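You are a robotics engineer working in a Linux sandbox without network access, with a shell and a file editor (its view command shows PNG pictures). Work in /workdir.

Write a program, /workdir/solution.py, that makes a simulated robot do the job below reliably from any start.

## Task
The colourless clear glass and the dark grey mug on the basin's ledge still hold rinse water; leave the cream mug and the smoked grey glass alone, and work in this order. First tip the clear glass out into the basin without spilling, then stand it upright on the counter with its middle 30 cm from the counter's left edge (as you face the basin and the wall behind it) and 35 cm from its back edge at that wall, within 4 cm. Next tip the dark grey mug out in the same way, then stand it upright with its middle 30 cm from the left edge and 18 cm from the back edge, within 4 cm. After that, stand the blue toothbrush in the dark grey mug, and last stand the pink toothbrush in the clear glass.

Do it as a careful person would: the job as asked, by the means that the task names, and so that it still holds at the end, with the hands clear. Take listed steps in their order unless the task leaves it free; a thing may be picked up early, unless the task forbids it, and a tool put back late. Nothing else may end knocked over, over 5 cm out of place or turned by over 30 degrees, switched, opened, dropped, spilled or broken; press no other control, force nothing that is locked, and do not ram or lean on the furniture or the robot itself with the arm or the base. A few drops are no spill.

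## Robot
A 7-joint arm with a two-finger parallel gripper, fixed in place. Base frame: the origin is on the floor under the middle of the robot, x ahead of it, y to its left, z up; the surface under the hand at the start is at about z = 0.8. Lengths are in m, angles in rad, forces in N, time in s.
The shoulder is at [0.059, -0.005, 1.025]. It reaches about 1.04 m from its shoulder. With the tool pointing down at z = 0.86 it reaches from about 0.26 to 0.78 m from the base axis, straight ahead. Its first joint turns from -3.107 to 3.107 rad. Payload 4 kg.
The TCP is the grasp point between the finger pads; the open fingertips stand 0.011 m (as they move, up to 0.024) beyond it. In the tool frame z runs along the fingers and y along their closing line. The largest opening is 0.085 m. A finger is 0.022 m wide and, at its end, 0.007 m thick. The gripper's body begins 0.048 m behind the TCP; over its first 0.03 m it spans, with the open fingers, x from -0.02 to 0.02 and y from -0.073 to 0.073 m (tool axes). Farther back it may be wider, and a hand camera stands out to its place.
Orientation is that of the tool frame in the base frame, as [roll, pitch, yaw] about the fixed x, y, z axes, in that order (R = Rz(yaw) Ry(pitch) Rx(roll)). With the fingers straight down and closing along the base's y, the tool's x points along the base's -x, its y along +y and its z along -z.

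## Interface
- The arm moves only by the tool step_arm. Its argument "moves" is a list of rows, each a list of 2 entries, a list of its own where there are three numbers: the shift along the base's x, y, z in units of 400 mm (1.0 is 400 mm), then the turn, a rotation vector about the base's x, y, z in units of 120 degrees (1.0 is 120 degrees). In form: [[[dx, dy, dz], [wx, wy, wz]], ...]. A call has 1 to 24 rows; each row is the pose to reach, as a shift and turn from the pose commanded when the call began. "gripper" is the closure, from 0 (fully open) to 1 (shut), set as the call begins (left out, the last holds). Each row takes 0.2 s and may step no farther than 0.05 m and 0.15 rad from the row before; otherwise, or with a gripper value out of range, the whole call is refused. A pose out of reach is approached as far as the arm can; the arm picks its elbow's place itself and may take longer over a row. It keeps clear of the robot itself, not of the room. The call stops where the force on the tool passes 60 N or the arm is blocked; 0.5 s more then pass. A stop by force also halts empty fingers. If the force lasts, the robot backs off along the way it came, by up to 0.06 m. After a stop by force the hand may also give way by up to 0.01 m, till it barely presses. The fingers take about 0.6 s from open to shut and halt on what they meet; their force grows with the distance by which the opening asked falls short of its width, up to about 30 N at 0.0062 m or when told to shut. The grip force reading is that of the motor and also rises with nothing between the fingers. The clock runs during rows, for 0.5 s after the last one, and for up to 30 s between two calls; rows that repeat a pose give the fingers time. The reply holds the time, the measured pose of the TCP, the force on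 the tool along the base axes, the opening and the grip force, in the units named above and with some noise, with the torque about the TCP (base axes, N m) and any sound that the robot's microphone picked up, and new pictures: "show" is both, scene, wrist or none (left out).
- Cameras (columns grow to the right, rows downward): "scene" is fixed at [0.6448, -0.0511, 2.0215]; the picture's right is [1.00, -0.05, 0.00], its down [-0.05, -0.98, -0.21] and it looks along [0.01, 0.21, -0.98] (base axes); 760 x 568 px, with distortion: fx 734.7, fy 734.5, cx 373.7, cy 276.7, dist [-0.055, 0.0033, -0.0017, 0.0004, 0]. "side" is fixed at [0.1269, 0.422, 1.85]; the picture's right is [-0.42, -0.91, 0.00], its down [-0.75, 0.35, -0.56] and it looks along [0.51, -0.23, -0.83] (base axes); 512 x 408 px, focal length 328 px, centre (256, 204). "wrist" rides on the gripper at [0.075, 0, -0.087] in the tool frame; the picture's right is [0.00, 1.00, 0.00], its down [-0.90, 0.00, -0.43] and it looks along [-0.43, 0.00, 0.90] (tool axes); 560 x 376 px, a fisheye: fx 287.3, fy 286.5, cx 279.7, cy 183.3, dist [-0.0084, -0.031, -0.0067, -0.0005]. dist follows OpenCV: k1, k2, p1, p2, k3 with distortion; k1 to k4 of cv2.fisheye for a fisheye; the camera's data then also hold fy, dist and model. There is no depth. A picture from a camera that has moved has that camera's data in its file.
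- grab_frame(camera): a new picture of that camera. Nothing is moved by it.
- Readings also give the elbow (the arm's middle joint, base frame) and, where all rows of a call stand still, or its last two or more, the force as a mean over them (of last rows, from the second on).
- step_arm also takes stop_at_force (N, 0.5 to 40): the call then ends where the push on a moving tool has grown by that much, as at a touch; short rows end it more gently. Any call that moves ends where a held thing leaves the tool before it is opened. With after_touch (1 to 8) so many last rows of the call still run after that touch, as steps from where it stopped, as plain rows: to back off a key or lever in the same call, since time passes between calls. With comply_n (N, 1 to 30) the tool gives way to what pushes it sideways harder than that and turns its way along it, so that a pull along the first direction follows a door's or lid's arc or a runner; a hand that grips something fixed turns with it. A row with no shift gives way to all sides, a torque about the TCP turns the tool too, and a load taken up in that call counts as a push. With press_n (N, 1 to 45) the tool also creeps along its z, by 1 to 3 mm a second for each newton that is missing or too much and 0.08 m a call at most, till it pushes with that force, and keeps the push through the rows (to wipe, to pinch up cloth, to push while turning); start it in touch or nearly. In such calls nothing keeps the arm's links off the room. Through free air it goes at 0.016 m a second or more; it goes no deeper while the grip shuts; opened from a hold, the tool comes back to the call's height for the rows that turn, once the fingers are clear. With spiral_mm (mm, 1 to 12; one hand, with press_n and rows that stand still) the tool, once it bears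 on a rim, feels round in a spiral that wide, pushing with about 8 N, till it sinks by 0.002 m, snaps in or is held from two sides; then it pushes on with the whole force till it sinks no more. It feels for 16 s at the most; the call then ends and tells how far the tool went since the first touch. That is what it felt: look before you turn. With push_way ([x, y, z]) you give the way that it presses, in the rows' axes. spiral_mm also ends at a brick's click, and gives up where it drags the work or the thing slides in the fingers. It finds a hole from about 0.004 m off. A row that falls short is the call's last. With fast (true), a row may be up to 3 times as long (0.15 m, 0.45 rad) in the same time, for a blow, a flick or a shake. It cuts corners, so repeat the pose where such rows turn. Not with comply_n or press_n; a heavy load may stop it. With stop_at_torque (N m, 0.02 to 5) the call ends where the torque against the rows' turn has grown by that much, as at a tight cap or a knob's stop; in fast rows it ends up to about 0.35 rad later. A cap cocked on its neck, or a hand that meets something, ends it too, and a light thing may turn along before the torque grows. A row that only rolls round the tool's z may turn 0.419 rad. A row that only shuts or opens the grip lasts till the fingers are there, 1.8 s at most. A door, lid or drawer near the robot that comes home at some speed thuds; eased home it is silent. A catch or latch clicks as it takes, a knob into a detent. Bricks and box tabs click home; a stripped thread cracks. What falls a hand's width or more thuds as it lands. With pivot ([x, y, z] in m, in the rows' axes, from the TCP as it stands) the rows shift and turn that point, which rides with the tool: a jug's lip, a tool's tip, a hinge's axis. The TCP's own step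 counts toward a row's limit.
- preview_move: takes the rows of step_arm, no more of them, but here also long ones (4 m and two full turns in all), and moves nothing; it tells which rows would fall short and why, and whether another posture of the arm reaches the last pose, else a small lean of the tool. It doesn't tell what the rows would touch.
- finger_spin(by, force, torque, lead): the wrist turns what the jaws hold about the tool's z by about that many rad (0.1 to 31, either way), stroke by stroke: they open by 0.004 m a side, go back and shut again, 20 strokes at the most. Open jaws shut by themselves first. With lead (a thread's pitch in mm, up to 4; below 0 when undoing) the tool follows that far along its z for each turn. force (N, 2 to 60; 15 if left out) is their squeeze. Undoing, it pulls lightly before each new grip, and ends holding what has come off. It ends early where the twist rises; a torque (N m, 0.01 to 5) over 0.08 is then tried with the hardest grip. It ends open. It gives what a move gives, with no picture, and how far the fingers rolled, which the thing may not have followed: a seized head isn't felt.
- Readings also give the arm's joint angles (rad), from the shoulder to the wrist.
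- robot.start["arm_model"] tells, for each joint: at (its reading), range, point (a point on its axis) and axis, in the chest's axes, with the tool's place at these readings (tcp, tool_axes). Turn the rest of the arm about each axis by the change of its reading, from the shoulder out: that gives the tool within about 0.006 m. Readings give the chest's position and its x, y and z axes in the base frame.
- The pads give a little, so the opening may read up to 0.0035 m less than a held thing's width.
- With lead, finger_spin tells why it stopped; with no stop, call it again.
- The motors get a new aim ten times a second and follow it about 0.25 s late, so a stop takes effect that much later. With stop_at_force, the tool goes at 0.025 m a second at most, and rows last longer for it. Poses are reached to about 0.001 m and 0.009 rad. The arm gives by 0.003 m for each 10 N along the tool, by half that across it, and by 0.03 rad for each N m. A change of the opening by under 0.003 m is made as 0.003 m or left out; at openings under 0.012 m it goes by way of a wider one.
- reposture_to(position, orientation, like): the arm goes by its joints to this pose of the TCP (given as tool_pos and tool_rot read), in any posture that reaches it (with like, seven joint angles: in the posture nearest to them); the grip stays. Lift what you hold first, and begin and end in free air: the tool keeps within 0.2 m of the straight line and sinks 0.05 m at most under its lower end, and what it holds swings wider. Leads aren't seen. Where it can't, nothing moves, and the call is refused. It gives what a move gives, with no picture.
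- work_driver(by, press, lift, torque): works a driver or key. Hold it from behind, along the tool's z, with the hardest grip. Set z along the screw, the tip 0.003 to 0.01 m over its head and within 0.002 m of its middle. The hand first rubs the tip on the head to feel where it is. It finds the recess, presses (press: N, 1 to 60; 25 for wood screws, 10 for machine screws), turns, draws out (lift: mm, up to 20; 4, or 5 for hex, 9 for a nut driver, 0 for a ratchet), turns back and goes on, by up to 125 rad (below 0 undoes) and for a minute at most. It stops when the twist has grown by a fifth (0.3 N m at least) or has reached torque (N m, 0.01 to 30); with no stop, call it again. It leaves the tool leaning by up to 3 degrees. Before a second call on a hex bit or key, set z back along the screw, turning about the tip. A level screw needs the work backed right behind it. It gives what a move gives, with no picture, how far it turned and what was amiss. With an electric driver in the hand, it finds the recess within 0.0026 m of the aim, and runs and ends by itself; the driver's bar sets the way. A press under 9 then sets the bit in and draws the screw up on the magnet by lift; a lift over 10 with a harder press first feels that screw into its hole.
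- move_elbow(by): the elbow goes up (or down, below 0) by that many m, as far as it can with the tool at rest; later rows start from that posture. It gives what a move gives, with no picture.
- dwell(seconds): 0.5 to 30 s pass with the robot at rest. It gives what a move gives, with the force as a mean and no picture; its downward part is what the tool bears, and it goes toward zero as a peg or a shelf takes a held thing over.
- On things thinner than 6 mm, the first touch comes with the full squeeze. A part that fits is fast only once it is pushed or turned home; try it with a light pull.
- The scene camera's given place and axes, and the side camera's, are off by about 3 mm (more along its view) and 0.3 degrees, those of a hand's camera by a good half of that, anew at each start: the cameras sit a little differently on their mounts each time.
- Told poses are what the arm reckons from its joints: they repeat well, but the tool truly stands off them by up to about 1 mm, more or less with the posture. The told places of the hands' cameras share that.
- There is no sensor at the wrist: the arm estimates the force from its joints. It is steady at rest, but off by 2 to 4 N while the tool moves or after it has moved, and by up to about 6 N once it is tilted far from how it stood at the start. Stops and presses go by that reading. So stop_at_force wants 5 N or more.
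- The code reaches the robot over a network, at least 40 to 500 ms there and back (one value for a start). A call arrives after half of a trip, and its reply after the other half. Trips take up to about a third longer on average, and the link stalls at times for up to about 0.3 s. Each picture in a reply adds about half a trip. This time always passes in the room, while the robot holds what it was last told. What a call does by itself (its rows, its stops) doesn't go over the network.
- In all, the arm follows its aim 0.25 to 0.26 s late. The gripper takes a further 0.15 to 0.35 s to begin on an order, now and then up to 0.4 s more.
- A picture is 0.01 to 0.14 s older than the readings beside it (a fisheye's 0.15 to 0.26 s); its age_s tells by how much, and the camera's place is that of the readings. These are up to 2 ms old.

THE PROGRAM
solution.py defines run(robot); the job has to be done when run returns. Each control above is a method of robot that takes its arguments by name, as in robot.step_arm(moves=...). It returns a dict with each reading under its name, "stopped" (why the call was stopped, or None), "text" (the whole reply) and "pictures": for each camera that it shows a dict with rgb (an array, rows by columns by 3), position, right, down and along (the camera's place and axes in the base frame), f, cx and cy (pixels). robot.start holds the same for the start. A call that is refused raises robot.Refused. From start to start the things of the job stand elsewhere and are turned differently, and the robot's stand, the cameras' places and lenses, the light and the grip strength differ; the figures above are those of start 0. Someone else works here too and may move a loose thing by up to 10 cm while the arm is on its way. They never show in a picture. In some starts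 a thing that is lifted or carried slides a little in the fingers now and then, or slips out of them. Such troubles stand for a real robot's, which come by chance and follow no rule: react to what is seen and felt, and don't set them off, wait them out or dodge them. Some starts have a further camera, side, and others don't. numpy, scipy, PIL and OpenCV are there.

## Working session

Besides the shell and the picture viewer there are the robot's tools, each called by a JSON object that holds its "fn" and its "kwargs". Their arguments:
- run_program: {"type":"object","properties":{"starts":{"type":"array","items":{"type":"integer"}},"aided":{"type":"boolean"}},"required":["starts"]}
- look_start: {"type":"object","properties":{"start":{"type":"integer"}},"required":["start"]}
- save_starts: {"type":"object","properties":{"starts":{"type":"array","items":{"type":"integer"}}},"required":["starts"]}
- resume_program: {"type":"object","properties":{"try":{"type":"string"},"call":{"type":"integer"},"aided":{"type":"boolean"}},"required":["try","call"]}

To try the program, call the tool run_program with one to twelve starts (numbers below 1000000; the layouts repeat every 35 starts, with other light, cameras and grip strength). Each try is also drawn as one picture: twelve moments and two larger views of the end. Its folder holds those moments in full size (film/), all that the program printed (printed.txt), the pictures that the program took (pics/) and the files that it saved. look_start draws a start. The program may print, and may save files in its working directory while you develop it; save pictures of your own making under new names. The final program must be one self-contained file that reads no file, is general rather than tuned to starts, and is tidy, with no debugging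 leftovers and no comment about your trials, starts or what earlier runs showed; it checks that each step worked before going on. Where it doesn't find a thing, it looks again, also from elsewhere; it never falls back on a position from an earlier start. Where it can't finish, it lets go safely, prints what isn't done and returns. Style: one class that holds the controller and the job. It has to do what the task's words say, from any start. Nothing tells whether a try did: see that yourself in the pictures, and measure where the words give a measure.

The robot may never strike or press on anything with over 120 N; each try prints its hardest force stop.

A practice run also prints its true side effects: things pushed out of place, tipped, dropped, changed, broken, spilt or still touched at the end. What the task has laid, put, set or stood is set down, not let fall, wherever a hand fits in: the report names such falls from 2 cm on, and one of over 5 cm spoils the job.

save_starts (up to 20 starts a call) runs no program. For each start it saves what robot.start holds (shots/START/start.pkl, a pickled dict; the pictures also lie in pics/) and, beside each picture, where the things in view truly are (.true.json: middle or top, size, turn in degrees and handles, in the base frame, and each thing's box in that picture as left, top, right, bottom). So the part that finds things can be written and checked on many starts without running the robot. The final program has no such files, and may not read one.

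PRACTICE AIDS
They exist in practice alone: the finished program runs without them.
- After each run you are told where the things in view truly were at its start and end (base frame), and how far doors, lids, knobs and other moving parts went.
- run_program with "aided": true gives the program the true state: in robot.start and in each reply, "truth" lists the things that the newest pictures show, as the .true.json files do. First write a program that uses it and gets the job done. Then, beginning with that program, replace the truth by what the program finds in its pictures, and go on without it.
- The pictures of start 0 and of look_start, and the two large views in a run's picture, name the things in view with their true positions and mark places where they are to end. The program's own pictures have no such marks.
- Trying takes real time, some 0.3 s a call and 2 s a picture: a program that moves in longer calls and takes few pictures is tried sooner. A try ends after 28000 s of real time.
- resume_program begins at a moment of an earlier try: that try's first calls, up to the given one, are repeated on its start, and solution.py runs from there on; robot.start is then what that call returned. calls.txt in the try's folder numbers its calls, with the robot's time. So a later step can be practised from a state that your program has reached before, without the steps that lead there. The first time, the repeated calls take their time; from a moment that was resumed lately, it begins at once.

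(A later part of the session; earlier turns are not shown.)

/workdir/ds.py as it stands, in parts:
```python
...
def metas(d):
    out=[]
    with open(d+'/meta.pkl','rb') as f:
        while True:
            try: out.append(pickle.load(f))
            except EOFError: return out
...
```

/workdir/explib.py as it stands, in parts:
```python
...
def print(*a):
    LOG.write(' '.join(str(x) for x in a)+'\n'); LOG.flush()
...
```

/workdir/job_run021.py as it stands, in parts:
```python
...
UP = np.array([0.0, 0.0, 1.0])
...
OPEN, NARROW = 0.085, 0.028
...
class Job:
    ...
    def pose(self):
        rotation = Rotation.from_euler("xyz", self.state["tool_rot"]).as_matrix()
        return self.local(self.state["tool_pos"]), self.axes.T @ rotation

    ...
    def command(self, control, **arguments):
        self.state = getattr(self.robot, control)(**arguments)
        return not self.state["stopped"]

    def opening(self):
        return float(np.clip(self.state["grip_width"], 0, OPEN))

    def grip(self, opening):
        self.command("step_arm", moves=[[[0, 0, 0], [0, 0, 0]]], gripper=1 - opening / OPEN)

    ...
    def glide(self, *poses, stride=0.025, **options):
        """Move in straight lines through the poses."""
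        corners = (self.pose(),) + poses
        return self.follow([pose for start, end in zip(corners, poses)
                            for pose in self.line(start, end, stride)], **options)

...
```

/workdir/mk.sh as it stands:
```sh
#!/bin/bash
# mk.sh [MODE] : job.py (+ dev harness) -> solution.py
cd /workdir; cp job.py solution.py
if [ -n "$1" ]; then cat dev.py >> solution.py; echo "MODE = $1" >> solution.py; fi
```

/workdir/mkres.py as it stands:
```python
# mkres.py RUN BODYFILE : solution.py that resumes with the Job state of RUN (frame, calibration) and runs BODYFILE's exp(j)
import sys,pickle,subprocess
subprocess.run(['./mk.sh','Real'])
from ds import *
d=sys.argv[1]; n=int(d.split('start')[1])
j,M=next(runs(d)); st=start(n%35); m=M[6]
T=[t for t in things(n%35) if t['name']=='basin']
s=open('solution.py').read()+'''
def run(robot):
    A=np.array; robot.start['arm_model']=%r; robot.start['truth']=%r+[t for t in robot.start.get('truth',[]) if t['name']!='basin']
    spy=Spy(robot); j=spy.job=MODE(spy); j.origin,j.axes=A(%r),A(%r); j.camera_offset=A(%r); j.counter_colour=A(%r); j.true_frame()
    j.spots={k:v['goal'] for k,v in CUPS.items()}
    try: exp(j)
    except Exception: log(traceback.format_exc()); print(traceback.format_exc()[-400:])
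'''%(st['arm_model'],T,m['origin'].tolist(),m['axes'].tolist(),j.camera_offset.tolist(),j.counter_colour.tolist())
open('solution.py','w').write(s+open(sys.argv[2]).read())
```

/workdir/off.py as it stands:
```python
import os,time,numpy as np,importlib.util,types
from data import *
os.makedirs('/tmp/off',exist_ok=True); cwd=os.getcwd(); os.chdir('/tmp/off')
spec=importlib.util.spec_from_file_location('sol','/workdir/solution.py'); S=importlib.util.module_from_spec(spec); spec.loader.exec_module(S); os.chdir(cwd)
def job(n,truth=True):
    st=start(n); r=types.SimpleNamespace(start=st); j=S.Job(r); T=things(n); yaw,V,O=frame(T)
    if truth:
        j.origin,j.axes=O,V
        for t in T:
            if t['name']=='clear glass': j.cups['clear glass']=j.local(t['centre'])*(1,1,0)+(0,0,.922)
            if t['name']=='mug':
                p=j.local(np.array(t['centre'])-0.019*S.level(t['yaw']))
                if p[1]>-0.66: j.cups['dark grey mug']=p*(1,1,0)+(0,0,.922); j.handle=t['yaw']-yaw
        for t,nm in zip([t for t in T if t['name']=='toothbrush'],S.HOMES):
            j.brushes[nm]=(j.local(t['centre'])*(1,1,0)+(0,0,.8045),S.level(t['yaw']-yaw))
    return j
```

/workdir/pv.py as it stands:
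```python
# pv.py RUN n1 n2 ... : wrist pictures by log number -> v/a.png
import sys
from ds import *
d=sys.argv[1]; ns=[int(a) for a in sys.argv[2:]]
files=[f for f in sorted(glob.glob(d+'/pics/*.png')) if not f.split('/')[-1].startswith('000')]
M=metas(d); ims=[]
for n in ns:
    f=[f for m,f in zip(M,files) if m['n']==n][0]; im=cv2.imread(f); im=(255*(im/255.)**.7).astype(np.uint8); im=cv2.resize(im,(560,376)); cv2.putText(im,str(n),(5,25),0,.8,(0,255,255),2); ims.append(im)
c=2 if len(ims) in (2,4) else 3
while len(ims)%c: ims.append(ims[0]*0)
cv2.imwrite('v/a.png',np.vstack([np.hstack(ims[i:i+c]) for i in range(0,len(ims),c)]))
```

View /workdir/v/a.png

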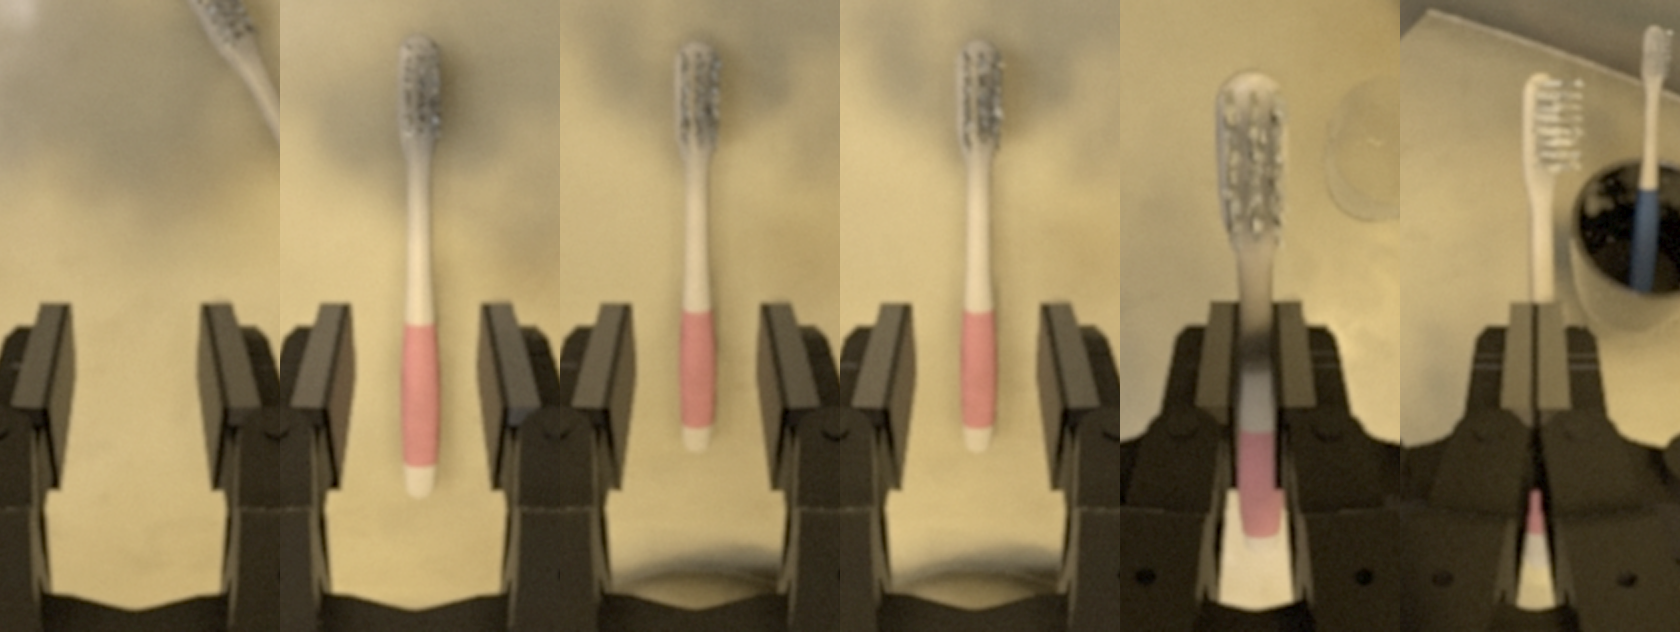

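```bash
cd /workdir && grep -h "SWING False" runs/020_*/log.txt | cut -c1-120; sed -n 203,210p runs/022_start191532/calls.txt; cat > b1.py <<'E'

def exp(j):
    p0, R = j.pose()
    for deeper in (0.0015, 0, 0.0025, 0, 0.001, 0, 0.0015):
        j.glide((p0 + 0.02 * UP, R), stride=0.01)
        j.glide((p0 - deeper * UP, R), stride=0.004, stop_at_force=7)
        z0, f0 = j.pose()[0][2], j.state['wrist_force'][2]
        j.grip(0); j.command('dwell', seconds=0.6)
        print('deeper %.1f: z %.1f F %.1f -> z %.1f F %.1f w %.1f' % (deeper * 1000, z0 * 1000 - 800, f0, j.pose()[0][2] * 1000 - 800, j.state['wrist_force'][2], j.opening() * 1000))
        j.grip(NARROW)
E
python mkres.py runs/022_start191532 b1.py
```

```text
   SWING False 6 stand_cup [-0.182 -0.292  1.   ] [ 3 12 28 89]
   SWING False 1 put_brush_in [-0.577 -0.304  0.88 ] [52 52 52 52 52 52 52 52 52]
   SWING False 6 stand_cup [-0.183 -0.298  1.   ] [ 3 12 26 89]
   SWING False 6 stand_cup [-0.182 -0.292  1.   ] [ 3 12 28 89]
   SWING False 21 put_brush_in [-0.577 -0.3    0.88 ] [40 20 52 53 53 53 53 44 40]
   SWING False 6 stand_cup [-0.183 -0.286  1.   ] [ 3 12 30 89]
   SWING False 6 stand_cup [-0.183 -0.289  1.   ] [ 3 12 30 88]
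   SWING False 6 stand_cup [-0.182 -0.298  1.   ] [ 3 12 26 89]
   SWING False 21 put_brush_in [-0.577 -0.302  0.88 ] [  6 -32 -51  12  50  50  51  51]
203 358.2 s step_arm
204 359.4 s dwell
205 359.6 s grab_frame
206 361.0 s step_arm
207 363.3 s step_arm
208 364.6 s step_arm
209 366.3 s step_arm
210 368.8 s step_arm
```

{"fn": "resume_program", "kwargs": {"try": "022_start191532", "call": 207, "aided": true}}

```text
start 191532: the program ran to its end; ended at 414 s after 35 calls; force stops 0; side effects: none; picture: runs/023_start191532/film.png
truly, at the start (base frame, m): clear glass middle [0.937, 0.113, 0.965], turned -90.0 degrees; basin middle [0.781, -0.05, 0.861], turned -90.0 degrees; left counter top top [0.73, 0.36, 0.8], turned -90.0 degrees; mug middle [0.947, 0.013, 0.966], turned -40.0 degrees; toothbrush middle [0.482, 0.195, 0.808], turned -37.0 degrees; toothbrush middle [0.361, 0.31, 0.808], turned 101.0 degrees
truly, at the end (base frame, m): clear glass middle [0.641, 0.309, 0.843], turned -29.0 degrees; basin middle [0.781, -0.05, 0.861], turned -90.0 degrees; left counter top top [0.73, 0.36, 0.8], turned -90.0 degrees; mug middle [0.835, 0.324, 0.844], turned -28.0 degrees; toothbrush middle [0.843, 0.343, 0.882], turned 27.0 degrees; toothbrush middle [0.416, 0.358, 0.808], turned 132.0 degrees; hairbrush middle [0.526, 0.563, 0.82], turned -42.0 degrees
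truly, parts that move: tap lever turns from 0 (shut) to 24 (open) degrees: -0 at the start, -0 to -0 on the way, -0 at the end; pop-up plug slides from 0 (shut) to 11 (open) mm: -0 at the start, -0 to -0 on the way, -0 at the end; tap heat collar turns from -45 (shut) to 45 (open) degrees: -33 at the start, -33 to -33 on the way, -33 at the end
deeper 1.5: z 24.0 F -0.7 -> z 23.9 F -0.8 w 9.5
deeper 0.0: z 24.5 F 1.0 -> z 24.5 F 1.1 w 9.5
deeper 2.5: z 22.9 F 1.0 -> z 23.4 F 1.7 w 9.5
deeper 0.0: z 25.1 F 0.3 -> z 24.9 F 0.2 w 9.5
deeper 1.0: z 23.4 F -0.2 -> z 23.5 F -0.1 w 9.5
deeper 0.0: z 25.3 F -0.1 -> z 25.2 F 0.4 w 9.5
deeper 1.5: z 23.4 F -1.3 -> z 23.3 F -1.0 w 9.5
```

```bash
cd /workdir && sed -i 's/for deeper in (.*):/for deeper in (0, 0, 0.002, 0.003, 0.004, 0.005):/' b1.py && python mkres.py runs/022_start191532 b1.py
```

```text
(no output)
```

{"fn": "resume_program", "kwargs": {"try": "022_start191532", "call": 207, "aided": true}}

```text
start 191532: the program ran to its end; ended at 408 s after 30 calls; force stops 0; side effects: none; picture: runs/024_start191532/film.png
truly, at the start (base frame, m): clear glass middle [0.937, 0.113, 0.965], turned -90.0 degrees; basin middle [0.781, -0.05, 0.861], turned -90.0 degrees; left counter top top [0.73, 0.36, 0.8], turned -90.0 degrees; mug middle [0.947, 0.013, 0.966], turned -40.0 degrees; toothbrush middle [0.482, 0.195, 0.808], turned -37.0 degrees; toothbrush middle [0.361, 0.31, 0.808], turned 101.0 degrees
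truly, at the end (base frame, m): clear glass middle [0.641, 0.309, 0.843], turned -29.0 degrees; basin middle [0.781, -0.05, 0.861], turned -90.0 degrees; left counter top top [0.73, 0.36, 0.8], turned -90.0 degrees; mug middle [0.835, 0.324, 0.844], turned -28.0 degrees; toothbrush middle [0.843, 0.343, 0.882], turned 27.0 degrees; toothbrush middle [0.415, 0.357, 0.808], turned 131.0 degrees; hairbrush middle [0.526, 0.563, 0.82], turned -42.0 degrees
deeper 0.0: z 25.7 F 0.6 -> z 25.9 F 0.8 w 9.5
deeper 0.0: z 25.2 F 0.6 -> z 24.9 F 0.6 w 9.5
deeper 2.0: z 22.9 F -0.4 -> z 23.4 F 1.8 w 9.5
deeper 3.0: z 22.7 F 3.1 -> z 23.5 F 3.9 w 9.5
deeper 4.0: z 22.6 F 4.2 -> z 23.5 F 4.3 w 9.5
deeper 5.0: z 22.8 F 4.7 -> z 23.4 F 6.1 w 9.5
```

```bash
cd /workdir && cat > b1.py <<'E'

def exp(j):
    p0, R = j.pose()
    for deeper in (None, None, None, 0.002, None):
        if deeper is not None:
            j.glide((p0 + 0.02 * UP, R), stride=0.01)
            j.glide((p0 - deeper * UP, R), stride=0.004, stop_at_force=7)
        z0, f0 = j.pose()[0][2], j.state['wrist_force'][2]
        j.grip(0)
        print('deeper %s: z %.1f F %.1f -> z %.1f F %.1f w %.1f' % (deeper, z0 * 1000 - 800, f0, j.pose()[0][2] * 1000 - 800, j.state['wrist_force'][2], j.opening() * 1000), [(t['tilt'], t['foot_top_z']) for t in j.robot.grab_frame(camera='wrist')['truth'] if t['name'] == 'toothbrush'][-1:])
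        j.grip(NARROW)
E
python mkres.py runs/022_start191532 b1.py
```

```text
(no output)
```

{"fn": "resume_program", "kwargs": {"try": "022_start191532", "call": 207, "aided": true}}

```text
start 191532: the program ran to its end; ended at 383 s after 18 calls; force stops 0; side effects: none; picture: runs/025_start191532/film.png
truly, at the start (base frame, m): clear glass middle [0.937, 0.113, 0.965], turned -90.0 degrees; basin middle [0.781, -0.05, 0.861], turned -90.0 degrees; left counter top top [0.73, 0.36, 0.8], turned -90.0 degrees; mug middle [0.947, 0.013, 0.966], turned -40.0 degrees; toothbrush middle [0.482, 0.195, 0.808], turned -37.0 degrees; toothbrush middle [0.361, 0.31, 0.808], turned 101.0 degrees
truly, at the end (base frame, m): clear glass middle [0.641, 0.309, 0.843], turned -29.0 degrees; basin middle [0.781, -0.05, 0.861], turned -90.0 degrees; left counter top top [0.73, 0.36, 0.8], turned -90.0 degrees; mug middle [0.835, 0.324, 0.844], turned -28.0 degrees; toothbrush middle [0.843, 0.343, 0.882], turned 27.0 degrees; toothbrush middle [0.415, 0.358, 0.808], turned 133.0 degrees; hairbrush middle [0.526, 0.563, 0.82], turned -42.0 degrees
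deeper None: z 25.3 F 0.2 -> z 29.5 F 6.0 w 0.0 [(6, [0.799, 0.817])]
deeper None: z 29.7 F -0.6 -> z 29.9 F -0.1 w 0.0 [(0, [0.8, 0.817])]
deeper None: z 29.8 F -0.6 -> z 29.9 F -0.3 w 0.0 [(3, [0.8, 0.817])]
deeper 0.002: z 23.9 F 0.3 -> z 23.9 F 0.3 w 9.5 [(2, [0.8, 0.818])]
deeper None: z 23.6 F 0.2 -> z 23.6 F 0.3 w 9.5 [(0, [0.8, 0.817])]
```

```bash
cd /workdir && cat > b1.py <<'E'

def exp(j):
    p0, R = j.pose()
    j.glide((p0 - 0.002 * R[:, 2] * -1, R), stride=0.004, stop_at_force=7)
    z0, f0 = j.pose()[0][2], j.state['wrist_force'][2]
    j.grip(0)
    print('z %.1f -> %.1f F %.1f -> z %.1f F %.1f w %.1f' % (p0[2] * 1000 - 800, z0 * 1000 - 800, f0, j.pose()[0][2] * 1000 - 800, j.state['wrist_force'][2], j.opening() * 1000))
    j.grip(NARROW)
E
python mkres.py runs/022_start191532 b1.py; grep -n "take_brush/grip" runs/020_start106/log.txt | head -3 | cut -c1-120; grep -B1 -n "take_brush/grip.* w0.0\|take_brush/grip.* w6.8" runs/020_start106/log.txt runs/016_start21/log.txt runs/012_start13/log.txt | cut -c1-140
```

```text
121:126 take_brush/grip t253 [-0.524 -0.356  0.998] F [ 0 -3  1] w28.4 q [ 0.5  0.1  0.   2.   0.2  0.5 -0.3] ez1.44 
127:133 take_brush/grip t272 [-0.431 -0.361  0.831] F [ 0 -1  6] w0.0 q [ 0.4  0.7 -0.   1.7  0.2  0.6  2.5] ez1.35 
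128:134 take_brush/grip t274 [-0.431 -0.36   0.831] F [ 1 -1  0] w28.1 q [ 0.4  0.7 -0.   1.7  0.2  0.6  2.5] ez1.35 
runs/020_start106/log.txt-126-132 take_brush/glide t270 [-0.432 -0.361  0.827] F [ 1 -2  2] w28.4 q [ 0.4  0.7 -0.   1.7  0.2  0.6  2.5] ez1
runs/020_start106/log.txt:127:133 take_brush/grip t272 [-0.431 -0.361  0.831] F [ 0 -1  6] w0.0 q [ 0.4  0.7 -0.   1.7  0.2  0.6  2.5] ez1.3
--
runs/016_start21/log.txt-226-241 take_brush/glide t474 [-0.594 -0.391  0.826] F [-2 -1  0] w28.1 q [ 0.6  0.7  0.   1.7 -0.   1.  -0.1] ez1.
runs/016_start21/log.txt:227:242 take_brush/grip t476 [-0.594 -0.391  0.828] F [-1 -2  4] w6.8 q [ 0.6  0.7  0.   1.7 -0.   1.  -0.1] ez1.35
--
runs/012_start13/log.txt-190-193 take_brush/glide t366 [-0.297 -0.226  0.826] F [-1 -1  1] w27.6 q [ 0.5  1.   0.   0.9 -0.   1.   0. ] ez1.
runs/012_start13/log.txt:191:194 take_brush/grip t368 [-0.297 -0.226  0.83 ] F [ 0 -1  5] w0.0 q [ 0.5  1.   0.   0.9 -0.   1.   0. ] ez1.24
```

{"fn": "resume_program", "kwargs": {"try": "022_start191532", "call": 207, "aided": true}}

```text
start 191532: the program ran to its end; ended at 367 s after 3 calls; force stops 0; side effects: none; picture: runs/026_start191532/film.png
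truly, at the start (base frame, m): clear glass middle [0.937, 0.113, 0.965], turned -90.0 degrees; basin middle [0.781, -0.05, 0.861], turned -90.0 degrees; left counter top top [0.73, 0.36, 0.8], turned -90.0 degrees; mug middle [0.947, 0.013, 0.966], turned -40.0 degrees; toothbrush middle [0.482, 0.195, 0.808], turned -37.0 degrees; toothbrush middle [0.361, 0.31, 0.808], turned 101.0 degrees
truly, at the end (base frame, m): clear glass middle [0.641, 0.309, 0.843], turned -29.0 degrees; basin middle [0.781, -0.05, 0.861], turned -90.0 degrees; left counter top top [0.73, 0.36, 0.8], turned -90.0 degrees; mug middle [0.835, 0.324, 0.844], turned -28.0 degrees; toothbrush middle [0.843, 0.343, 0.882], turned 27.0 degrees; toothbrush middle [0.414, 0.357, 0.808], turned 132.0 degrees; hairbrush middle [0.526, 0.563, 0.82], turned -42.0 degrees
z 25.3 -> 23.9 F 0.1 -> z 23.6 F -0.5 w 9.5
```

{"fn": "resume_program", "kwargs": {"try": "022_start191532", "call": 224, "aided": true}}

```text
start 191532: the program ran to its end; ended at 397 s after 3 calls; force stops 0; side effects: none; picture: runs/027_start191532/film.png
truly, at the start (base frame, m): clear glass middle [0.937, 0.113, 0.965], turned -90.0 degrees; basin middle [0.781, -0.05, 0.861], turned -90.0 degrees; left counter top top [0.73, 0.36, 0.8], turned -90.0 degrees; mug middle [0.947, 0.013, 0.966], turned -40.0 degrees; toothbrush middle [0.482, 0.195, 0.808], turned -37.0 degrees; toothbrush middle [0.361, 0.31, 0.808], turned 101.0 degrees
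truly, at the end (base frame, m): clear glass middle [0.641, 0.309, 0.843], turned -29.0 degrees; basin middle [0.781, -0.05, 0.861], turned -90.0 degrees; left counter top top [0.73, 0.36, 0.8], turned -90.0 degrees; mug middle [0.835, 0.324, 0.844], turned -28.0 degrees; toothbrush middle [0.843, 0.343, 0.882], turned 27.0 degrees; toothbrush middle [0.418, 0.36, 0.808], turned 134.0 degrees; hairbrush middle [0.526, 0.563, 0.82], turned -42.0 degrees
z 26.6 -> 24.5 F -1.0 -> z 25.3 F -0.2 w 8.4
```

```bash
cd /workdir && sed -i 's/p0 - 0.002 \* R\[:, 2\] \* -1/p0 + 0.0032 * R[:, 2]/' b1.py && python mkres.py runs/022_start191532 b1.py
```

```text
(no output)
```

{"fn": "resume_program", "kwargs": {"try": "022_start191532", "call": 224, "aided": true}}

```text
start 191532: the program ran to its end; ended at 397 s after 3 calls; force stops 0; side effects: none; picture: runs/028_start191532/film.png
truly, at the start (base frame, m): clear glass middle [0.937, 0.113, 0.965], turned -90.0 degrees; basin middle [0.781, -0.05, 0.861], turned -90.0 degrees; left counter top top [0.73, 0.36, 0.8], turned -90.0 degrees; mug middle [0.947, 0.013, 0.966], turned -40.0 degrees; toothbrush middle [0.482, 0.195, 0.808], turned -37.0 degrees; toothbrush middle [0.361, 0.31, 0.808], turned 101.0 degrees
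truly, at the end (base frame, m): clear glass middle [0.641, 0.309, 0.843], turned -29.0 degrees; basin middle [0.781, -0.05, 0.861], turned -90.0 degrees; left counter top top [0.73, 0.36, 0.8], turned -90.0 degrees; mug middle [0.835, 0.324, 0.844], turned -28.0 degrees; toothbrush middle [0.843, 0.343, 0.882], turned 27.0 degrees; toothbrush middle [0.418, 0.359, 0.808], turned 134.0 degrees; hairbrush middle [0.526, 0.563, 0.82], turned -42.0 degrees
z 26.6 -> 24.4 F 1.2 -> z 29.6 F 11.7 w 0.0
```

```bash
cd /workdir && python mkres.py runs/020_start106 b1.py
```

```text
(no output)
```

{"fn": "resume_program", "kwargs": {"try": "020_start106", "call": 132, "aided": true}}

```text
start 106: the program ran to its end; ended at 274 s after 3 calls; force stops 0; side effects: none; picture: runs/029_start106/film.png
truly, at the start (base frame, m): clear glass middle [0.937, 0.063, 0.965], turned -90.0 degrees; basin middle [0.781, -0.1, 0.861], turned -90.0 degrees; left counter top top [0.73, 0.31, 0.8], turned -90.0 degrees; mug middle [0.947, -0.037, 0.966], turned -40.0 degrees; toothbrush middle [0.603, 0.21, 0.808], turned 179.0 degrees; toothbrush middle [0.402, 0.191, 0.808], turned -23.0 degrees
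truly, at the end (base frame, m): clear glass middle [0.649, 0.266, 0.843], turned -35.0 degrees; basin middle [0.781, -0.1, 0.861], turned -90.0 degrees; left counter top top [0.73, 0.31, 0.8], turned -90.0 degrees; mug middle [0.836, 0.268, 0.844], turned -34.0 degrees; toothbrush middle [0.603, 0.209, 0.808], turned 178.0 degrees; toothbrush middle [0.402, 0.191, 0.808], turned -23.0 degrees; top left vanity drawer middle [0.4, 0.36, 0.678], slid to 0.0 (shut 0.0, open 0.465); hairbrush middle [0.526, 0.513, 0.82], turned -42.0 degrees; pop-up plug middle [0.79, -0.1, 0.839], slid to -0.0 (shut 0.0, open 0.011)
truly, parts that move: tap lever turns from 0 (shut) to 24 (open) degrees: -0 at the start, -0 to -0 on the way, -0 at the end; pop-up plug slides from 0 (shut) to 11 (open) mm: -0 at the start, -0 to -0 on the way, -0 at the end; top left vanity drawer slides from 0 (shut) to 465 (open) mm: 0 at the start, 0 to 0 on the way, 0 at the end; tap heat collar turns from -45 (shut) to 45 (open) degrees: -33 at the start, -33 to -33 on the way, -33 at the end
z 27.0 -> 25.6 F 4.6 -> z 26.3 F 5.7 w 8.7
```

```bash
cd /workdir && python mkres.py runs/016_start21 b1.py
```

```text
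(no output)
```

{"fn": "resume_program", "kwargs": {"try": "016_start21", "call": 241, "aided": true}}

```text
start 21: the program ran to its end; ended at 479 s after 3 calls; force stops 0; side effects: none; picture: runs/030_start21/film.png
truly, at the start (base frame, m): clear glass middle [0.955, 0.156, 0.965], turned 83.0 degrees; basin middle [0.781, -0.05, 0.861], turned -90.0 degrees; left counter top top [0.73, 0.36, 0.8], turned -90.0 degrees; mug middle [0.947, 0.013, 0.966], turned -40.0 degrees; toothbrush middle [0.488, 0.23, 0.808], turned 16.0 degrees; toothbrush middle [0.393, 0.346, 0.808], turned -180.0 degrees
truly, at the end (base frame, m): clear glass middle [0.754, 0.362, 0.845], turned 143.0 degrees; basin middle [0.781, -0.05, 0.861], turned -90.0 degrees; left counter top top [0.73, 0.36, 0.8], turned -90.0 degrees; mug middle [0.84, 0.318, 0.844], turned -45.0 degrees; toothbrush middle [0.372, 0.212, 0.808], turned 30.0 degrees; toothbrush middle [0.393, 0.346, 0.808], turned -180.0 degrees; hairbrush middle [0.526, 0.563, 0.82], turned -42.0 degrees
truly, parts that move: tap lever turns from 0 (shut) to 24 (open) degrees: -0 at the start, -0 to -0 on the way, -0 at the end; pop-up plug slides from 0 (shut) to 11 (open) mm: -0 at the start, -0 to -0 on the way, -0 at the end
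z 26.2 -> 25.0 F 2.3 -> z 26.1 F 6.1 w 8.1
```

```bash
cd /workdir && for f in $(grep -l "SWING False.*put_brush_in" runs/020_*/log.txt); do echo $f; grep -B6 -A2 "SWING False.*put_brush_in" $f | cut -c1-260; done; python pv.py runs/019_start52 $(python - <<'E'
from ds import *
M=metas('runs/019_start52'); print(*[m['n'] for m in M if m['held']==S.BLUE][:4])
E
)
```

```text
runs/020_start106/log.txt
188 take_brush/brush_has_moved pic wrist
189 take_brush/glide t371 [-0.569 -0.392  0.855] F [ 0 -3  2] w27.5 q [ 0.5  0.5  0.   1.9 -0.   0.7 -0.8] ez1.40 
190 take_brush/glide t374 [-0.57  -0.392  0.825] F [0 0 1] w27.5 q [ 0.5  0.6  0.   1.9 -0.   0.7 -0.8] ez1.38 
191 take_brush/grip t375 [-0.57  -0.392  0.826] F [ 1 -1  1] w9.6 q [ 0.5  0.5  0.   1.9 -0.   0.7 -0.9] ez1.38 
192 put_brush_in/shift/glide t377 [-0.57  -0.392  0.881] F [ 0 -1  0] w9.6 q [ 0.5  0.4  0.   1.9 -0.   0.8 -0.9] ez1.40 
193 put_brush_in t379 [-0.57  -0.361  0.881] F [0 0 1] w0.0 q [ 0.5  0.5 -0.   1.8  0.   0.8 -0.6] ez1.40 ['stopped: the held thing left the tool; the commanded pose is now the measured one']
   SWING False 1 put_brush_in [-0.577 -0.304  0.88 ] [52 52 52 52 52 52 52 52 52]
194 rise/shift/glide t381 [-0.569 -0.363  1.012] F [ 0 -1  0] w0.0 q [ 0.5  0.3 -0.   1.6  0.   1.2 -0.6] ez1.43 
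195 find_brush/look_at t384 [-0.628 -0.451  1.048] F [-1 -2  0] w0.0 q [ 0.3 -0.2  0.   2.1 -0.1  0.9  0.3] ez1.44 
runs/020_start50/log.txt
127 take_brush/glide t230 [-0.505 -0.402  0.885] F [-2  0  2] w27.5 q [-0.2  0.6  0.   1.6 -0.   1.  -2.8] ez1.37 
129 take_brush/brush_has_moved pic wrist
130 take_brush/glide t232 [-0.505 -0.403  0.855] F [-2  1  3] w27.5 q [-0.2  0.6 -0.   1.6  0.   0.9 -2.8] ez1.36 
131 take_brush/glide t234 [-0.506 -0.402  0.825] F [-4  0  2] w27.5 q [-0.2  0.7  0.   1.7 -0.   0.8 -2.8] ez1.35 
132 take_brush/grip t235 [-0.506 -0.402  0.825] F [-4  0  2] w9.6 q [-0.2  0.7  0.   1.7 -0.   0.8 -2.8] ez1.35 
133 put_brush_in/shift/glide t237 [-0.506 -0.402  0.88 ] F [-4  1 -2] w9.6 q [-0.2  0.6  0.   1.6 -0.   1.  -2.8] ez1.37 
   SWING False 21 put_brush_in [-0.577 -0.3    0.88 ] [40 20 52 53 53 53 53 44 40]
134 put_brush_back/shift/glide t239 [-0.506 -0.403  0.978] F [-3  0  0] w9.6 q [-0.2  0.5  0.   1.4 -0.   1.2 -2.8] ez1.40 
135 let_go/let_go/put_brush_back t247 [-0.607 -0.2    0.86 ] F [-3  0  0] w9.6 q [ 0.3  0.5 -0.   1.9  0.   0.7 -0. ] ez1.40 
runs/020_start87/log.txt
137 take_brush/glide t250 [-0.462 -0.395  0.882] F [ 2 -2  0] w28.4 q [0.5 0.5 0.1 1.9 0.5 0.4 2.1] ez1.40 
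139 take_brush/brush_has_moved pic wrist
140 take_brush/glide t252 [-0.449 -0.397  0.854] F [ 1 -4  0] w28.4 q [0.5 0.5 0.1 1.9 0.5 0.3 2.1] ez1.39 
141 take_brush/glide t254 [-0.437 -0.398  0.826] F [ 1 -1  0] w28.4 q [0.6 0.6 0.1 1.9 0.5 0.3 2.1] ez1.37 
142 take_brush/grip t256 [-0.437 -0.398  0.827] F [ 1 -2  0] w9.5 q [0.6 0.6 0.1 1.9 0.5 0.3 2.1] ez1.37 
143 put_brush_in/shift/glide t257 [-0.45  -0.396  0.879] F [ 2  0 -2] w9.5 q [0.5 0.5 0.1 1.9 0.5 0.4 2.1] ez1.39 
   SWING False 21 put_brush_in [-0.577 -0.302  0.88 ] [  6 -32 -51  12  50  50  51  51]
144 put_brush_back/shift/glide t259 [-0.45  -0.396  0.979] F [-1 -2 -1] w9.5 q [ 0.4  0.3 -0.1  1.8  0.4  0.7  2.3] ez1.42 
145 let_go/let_go/put_brush_back t262 [-0.487 -0.402  1.069] F [ 1 -2 -2] w9.5 q [0.5 0.2 0.  1.7 0.2 0.9 1.5] ez1.44 
```

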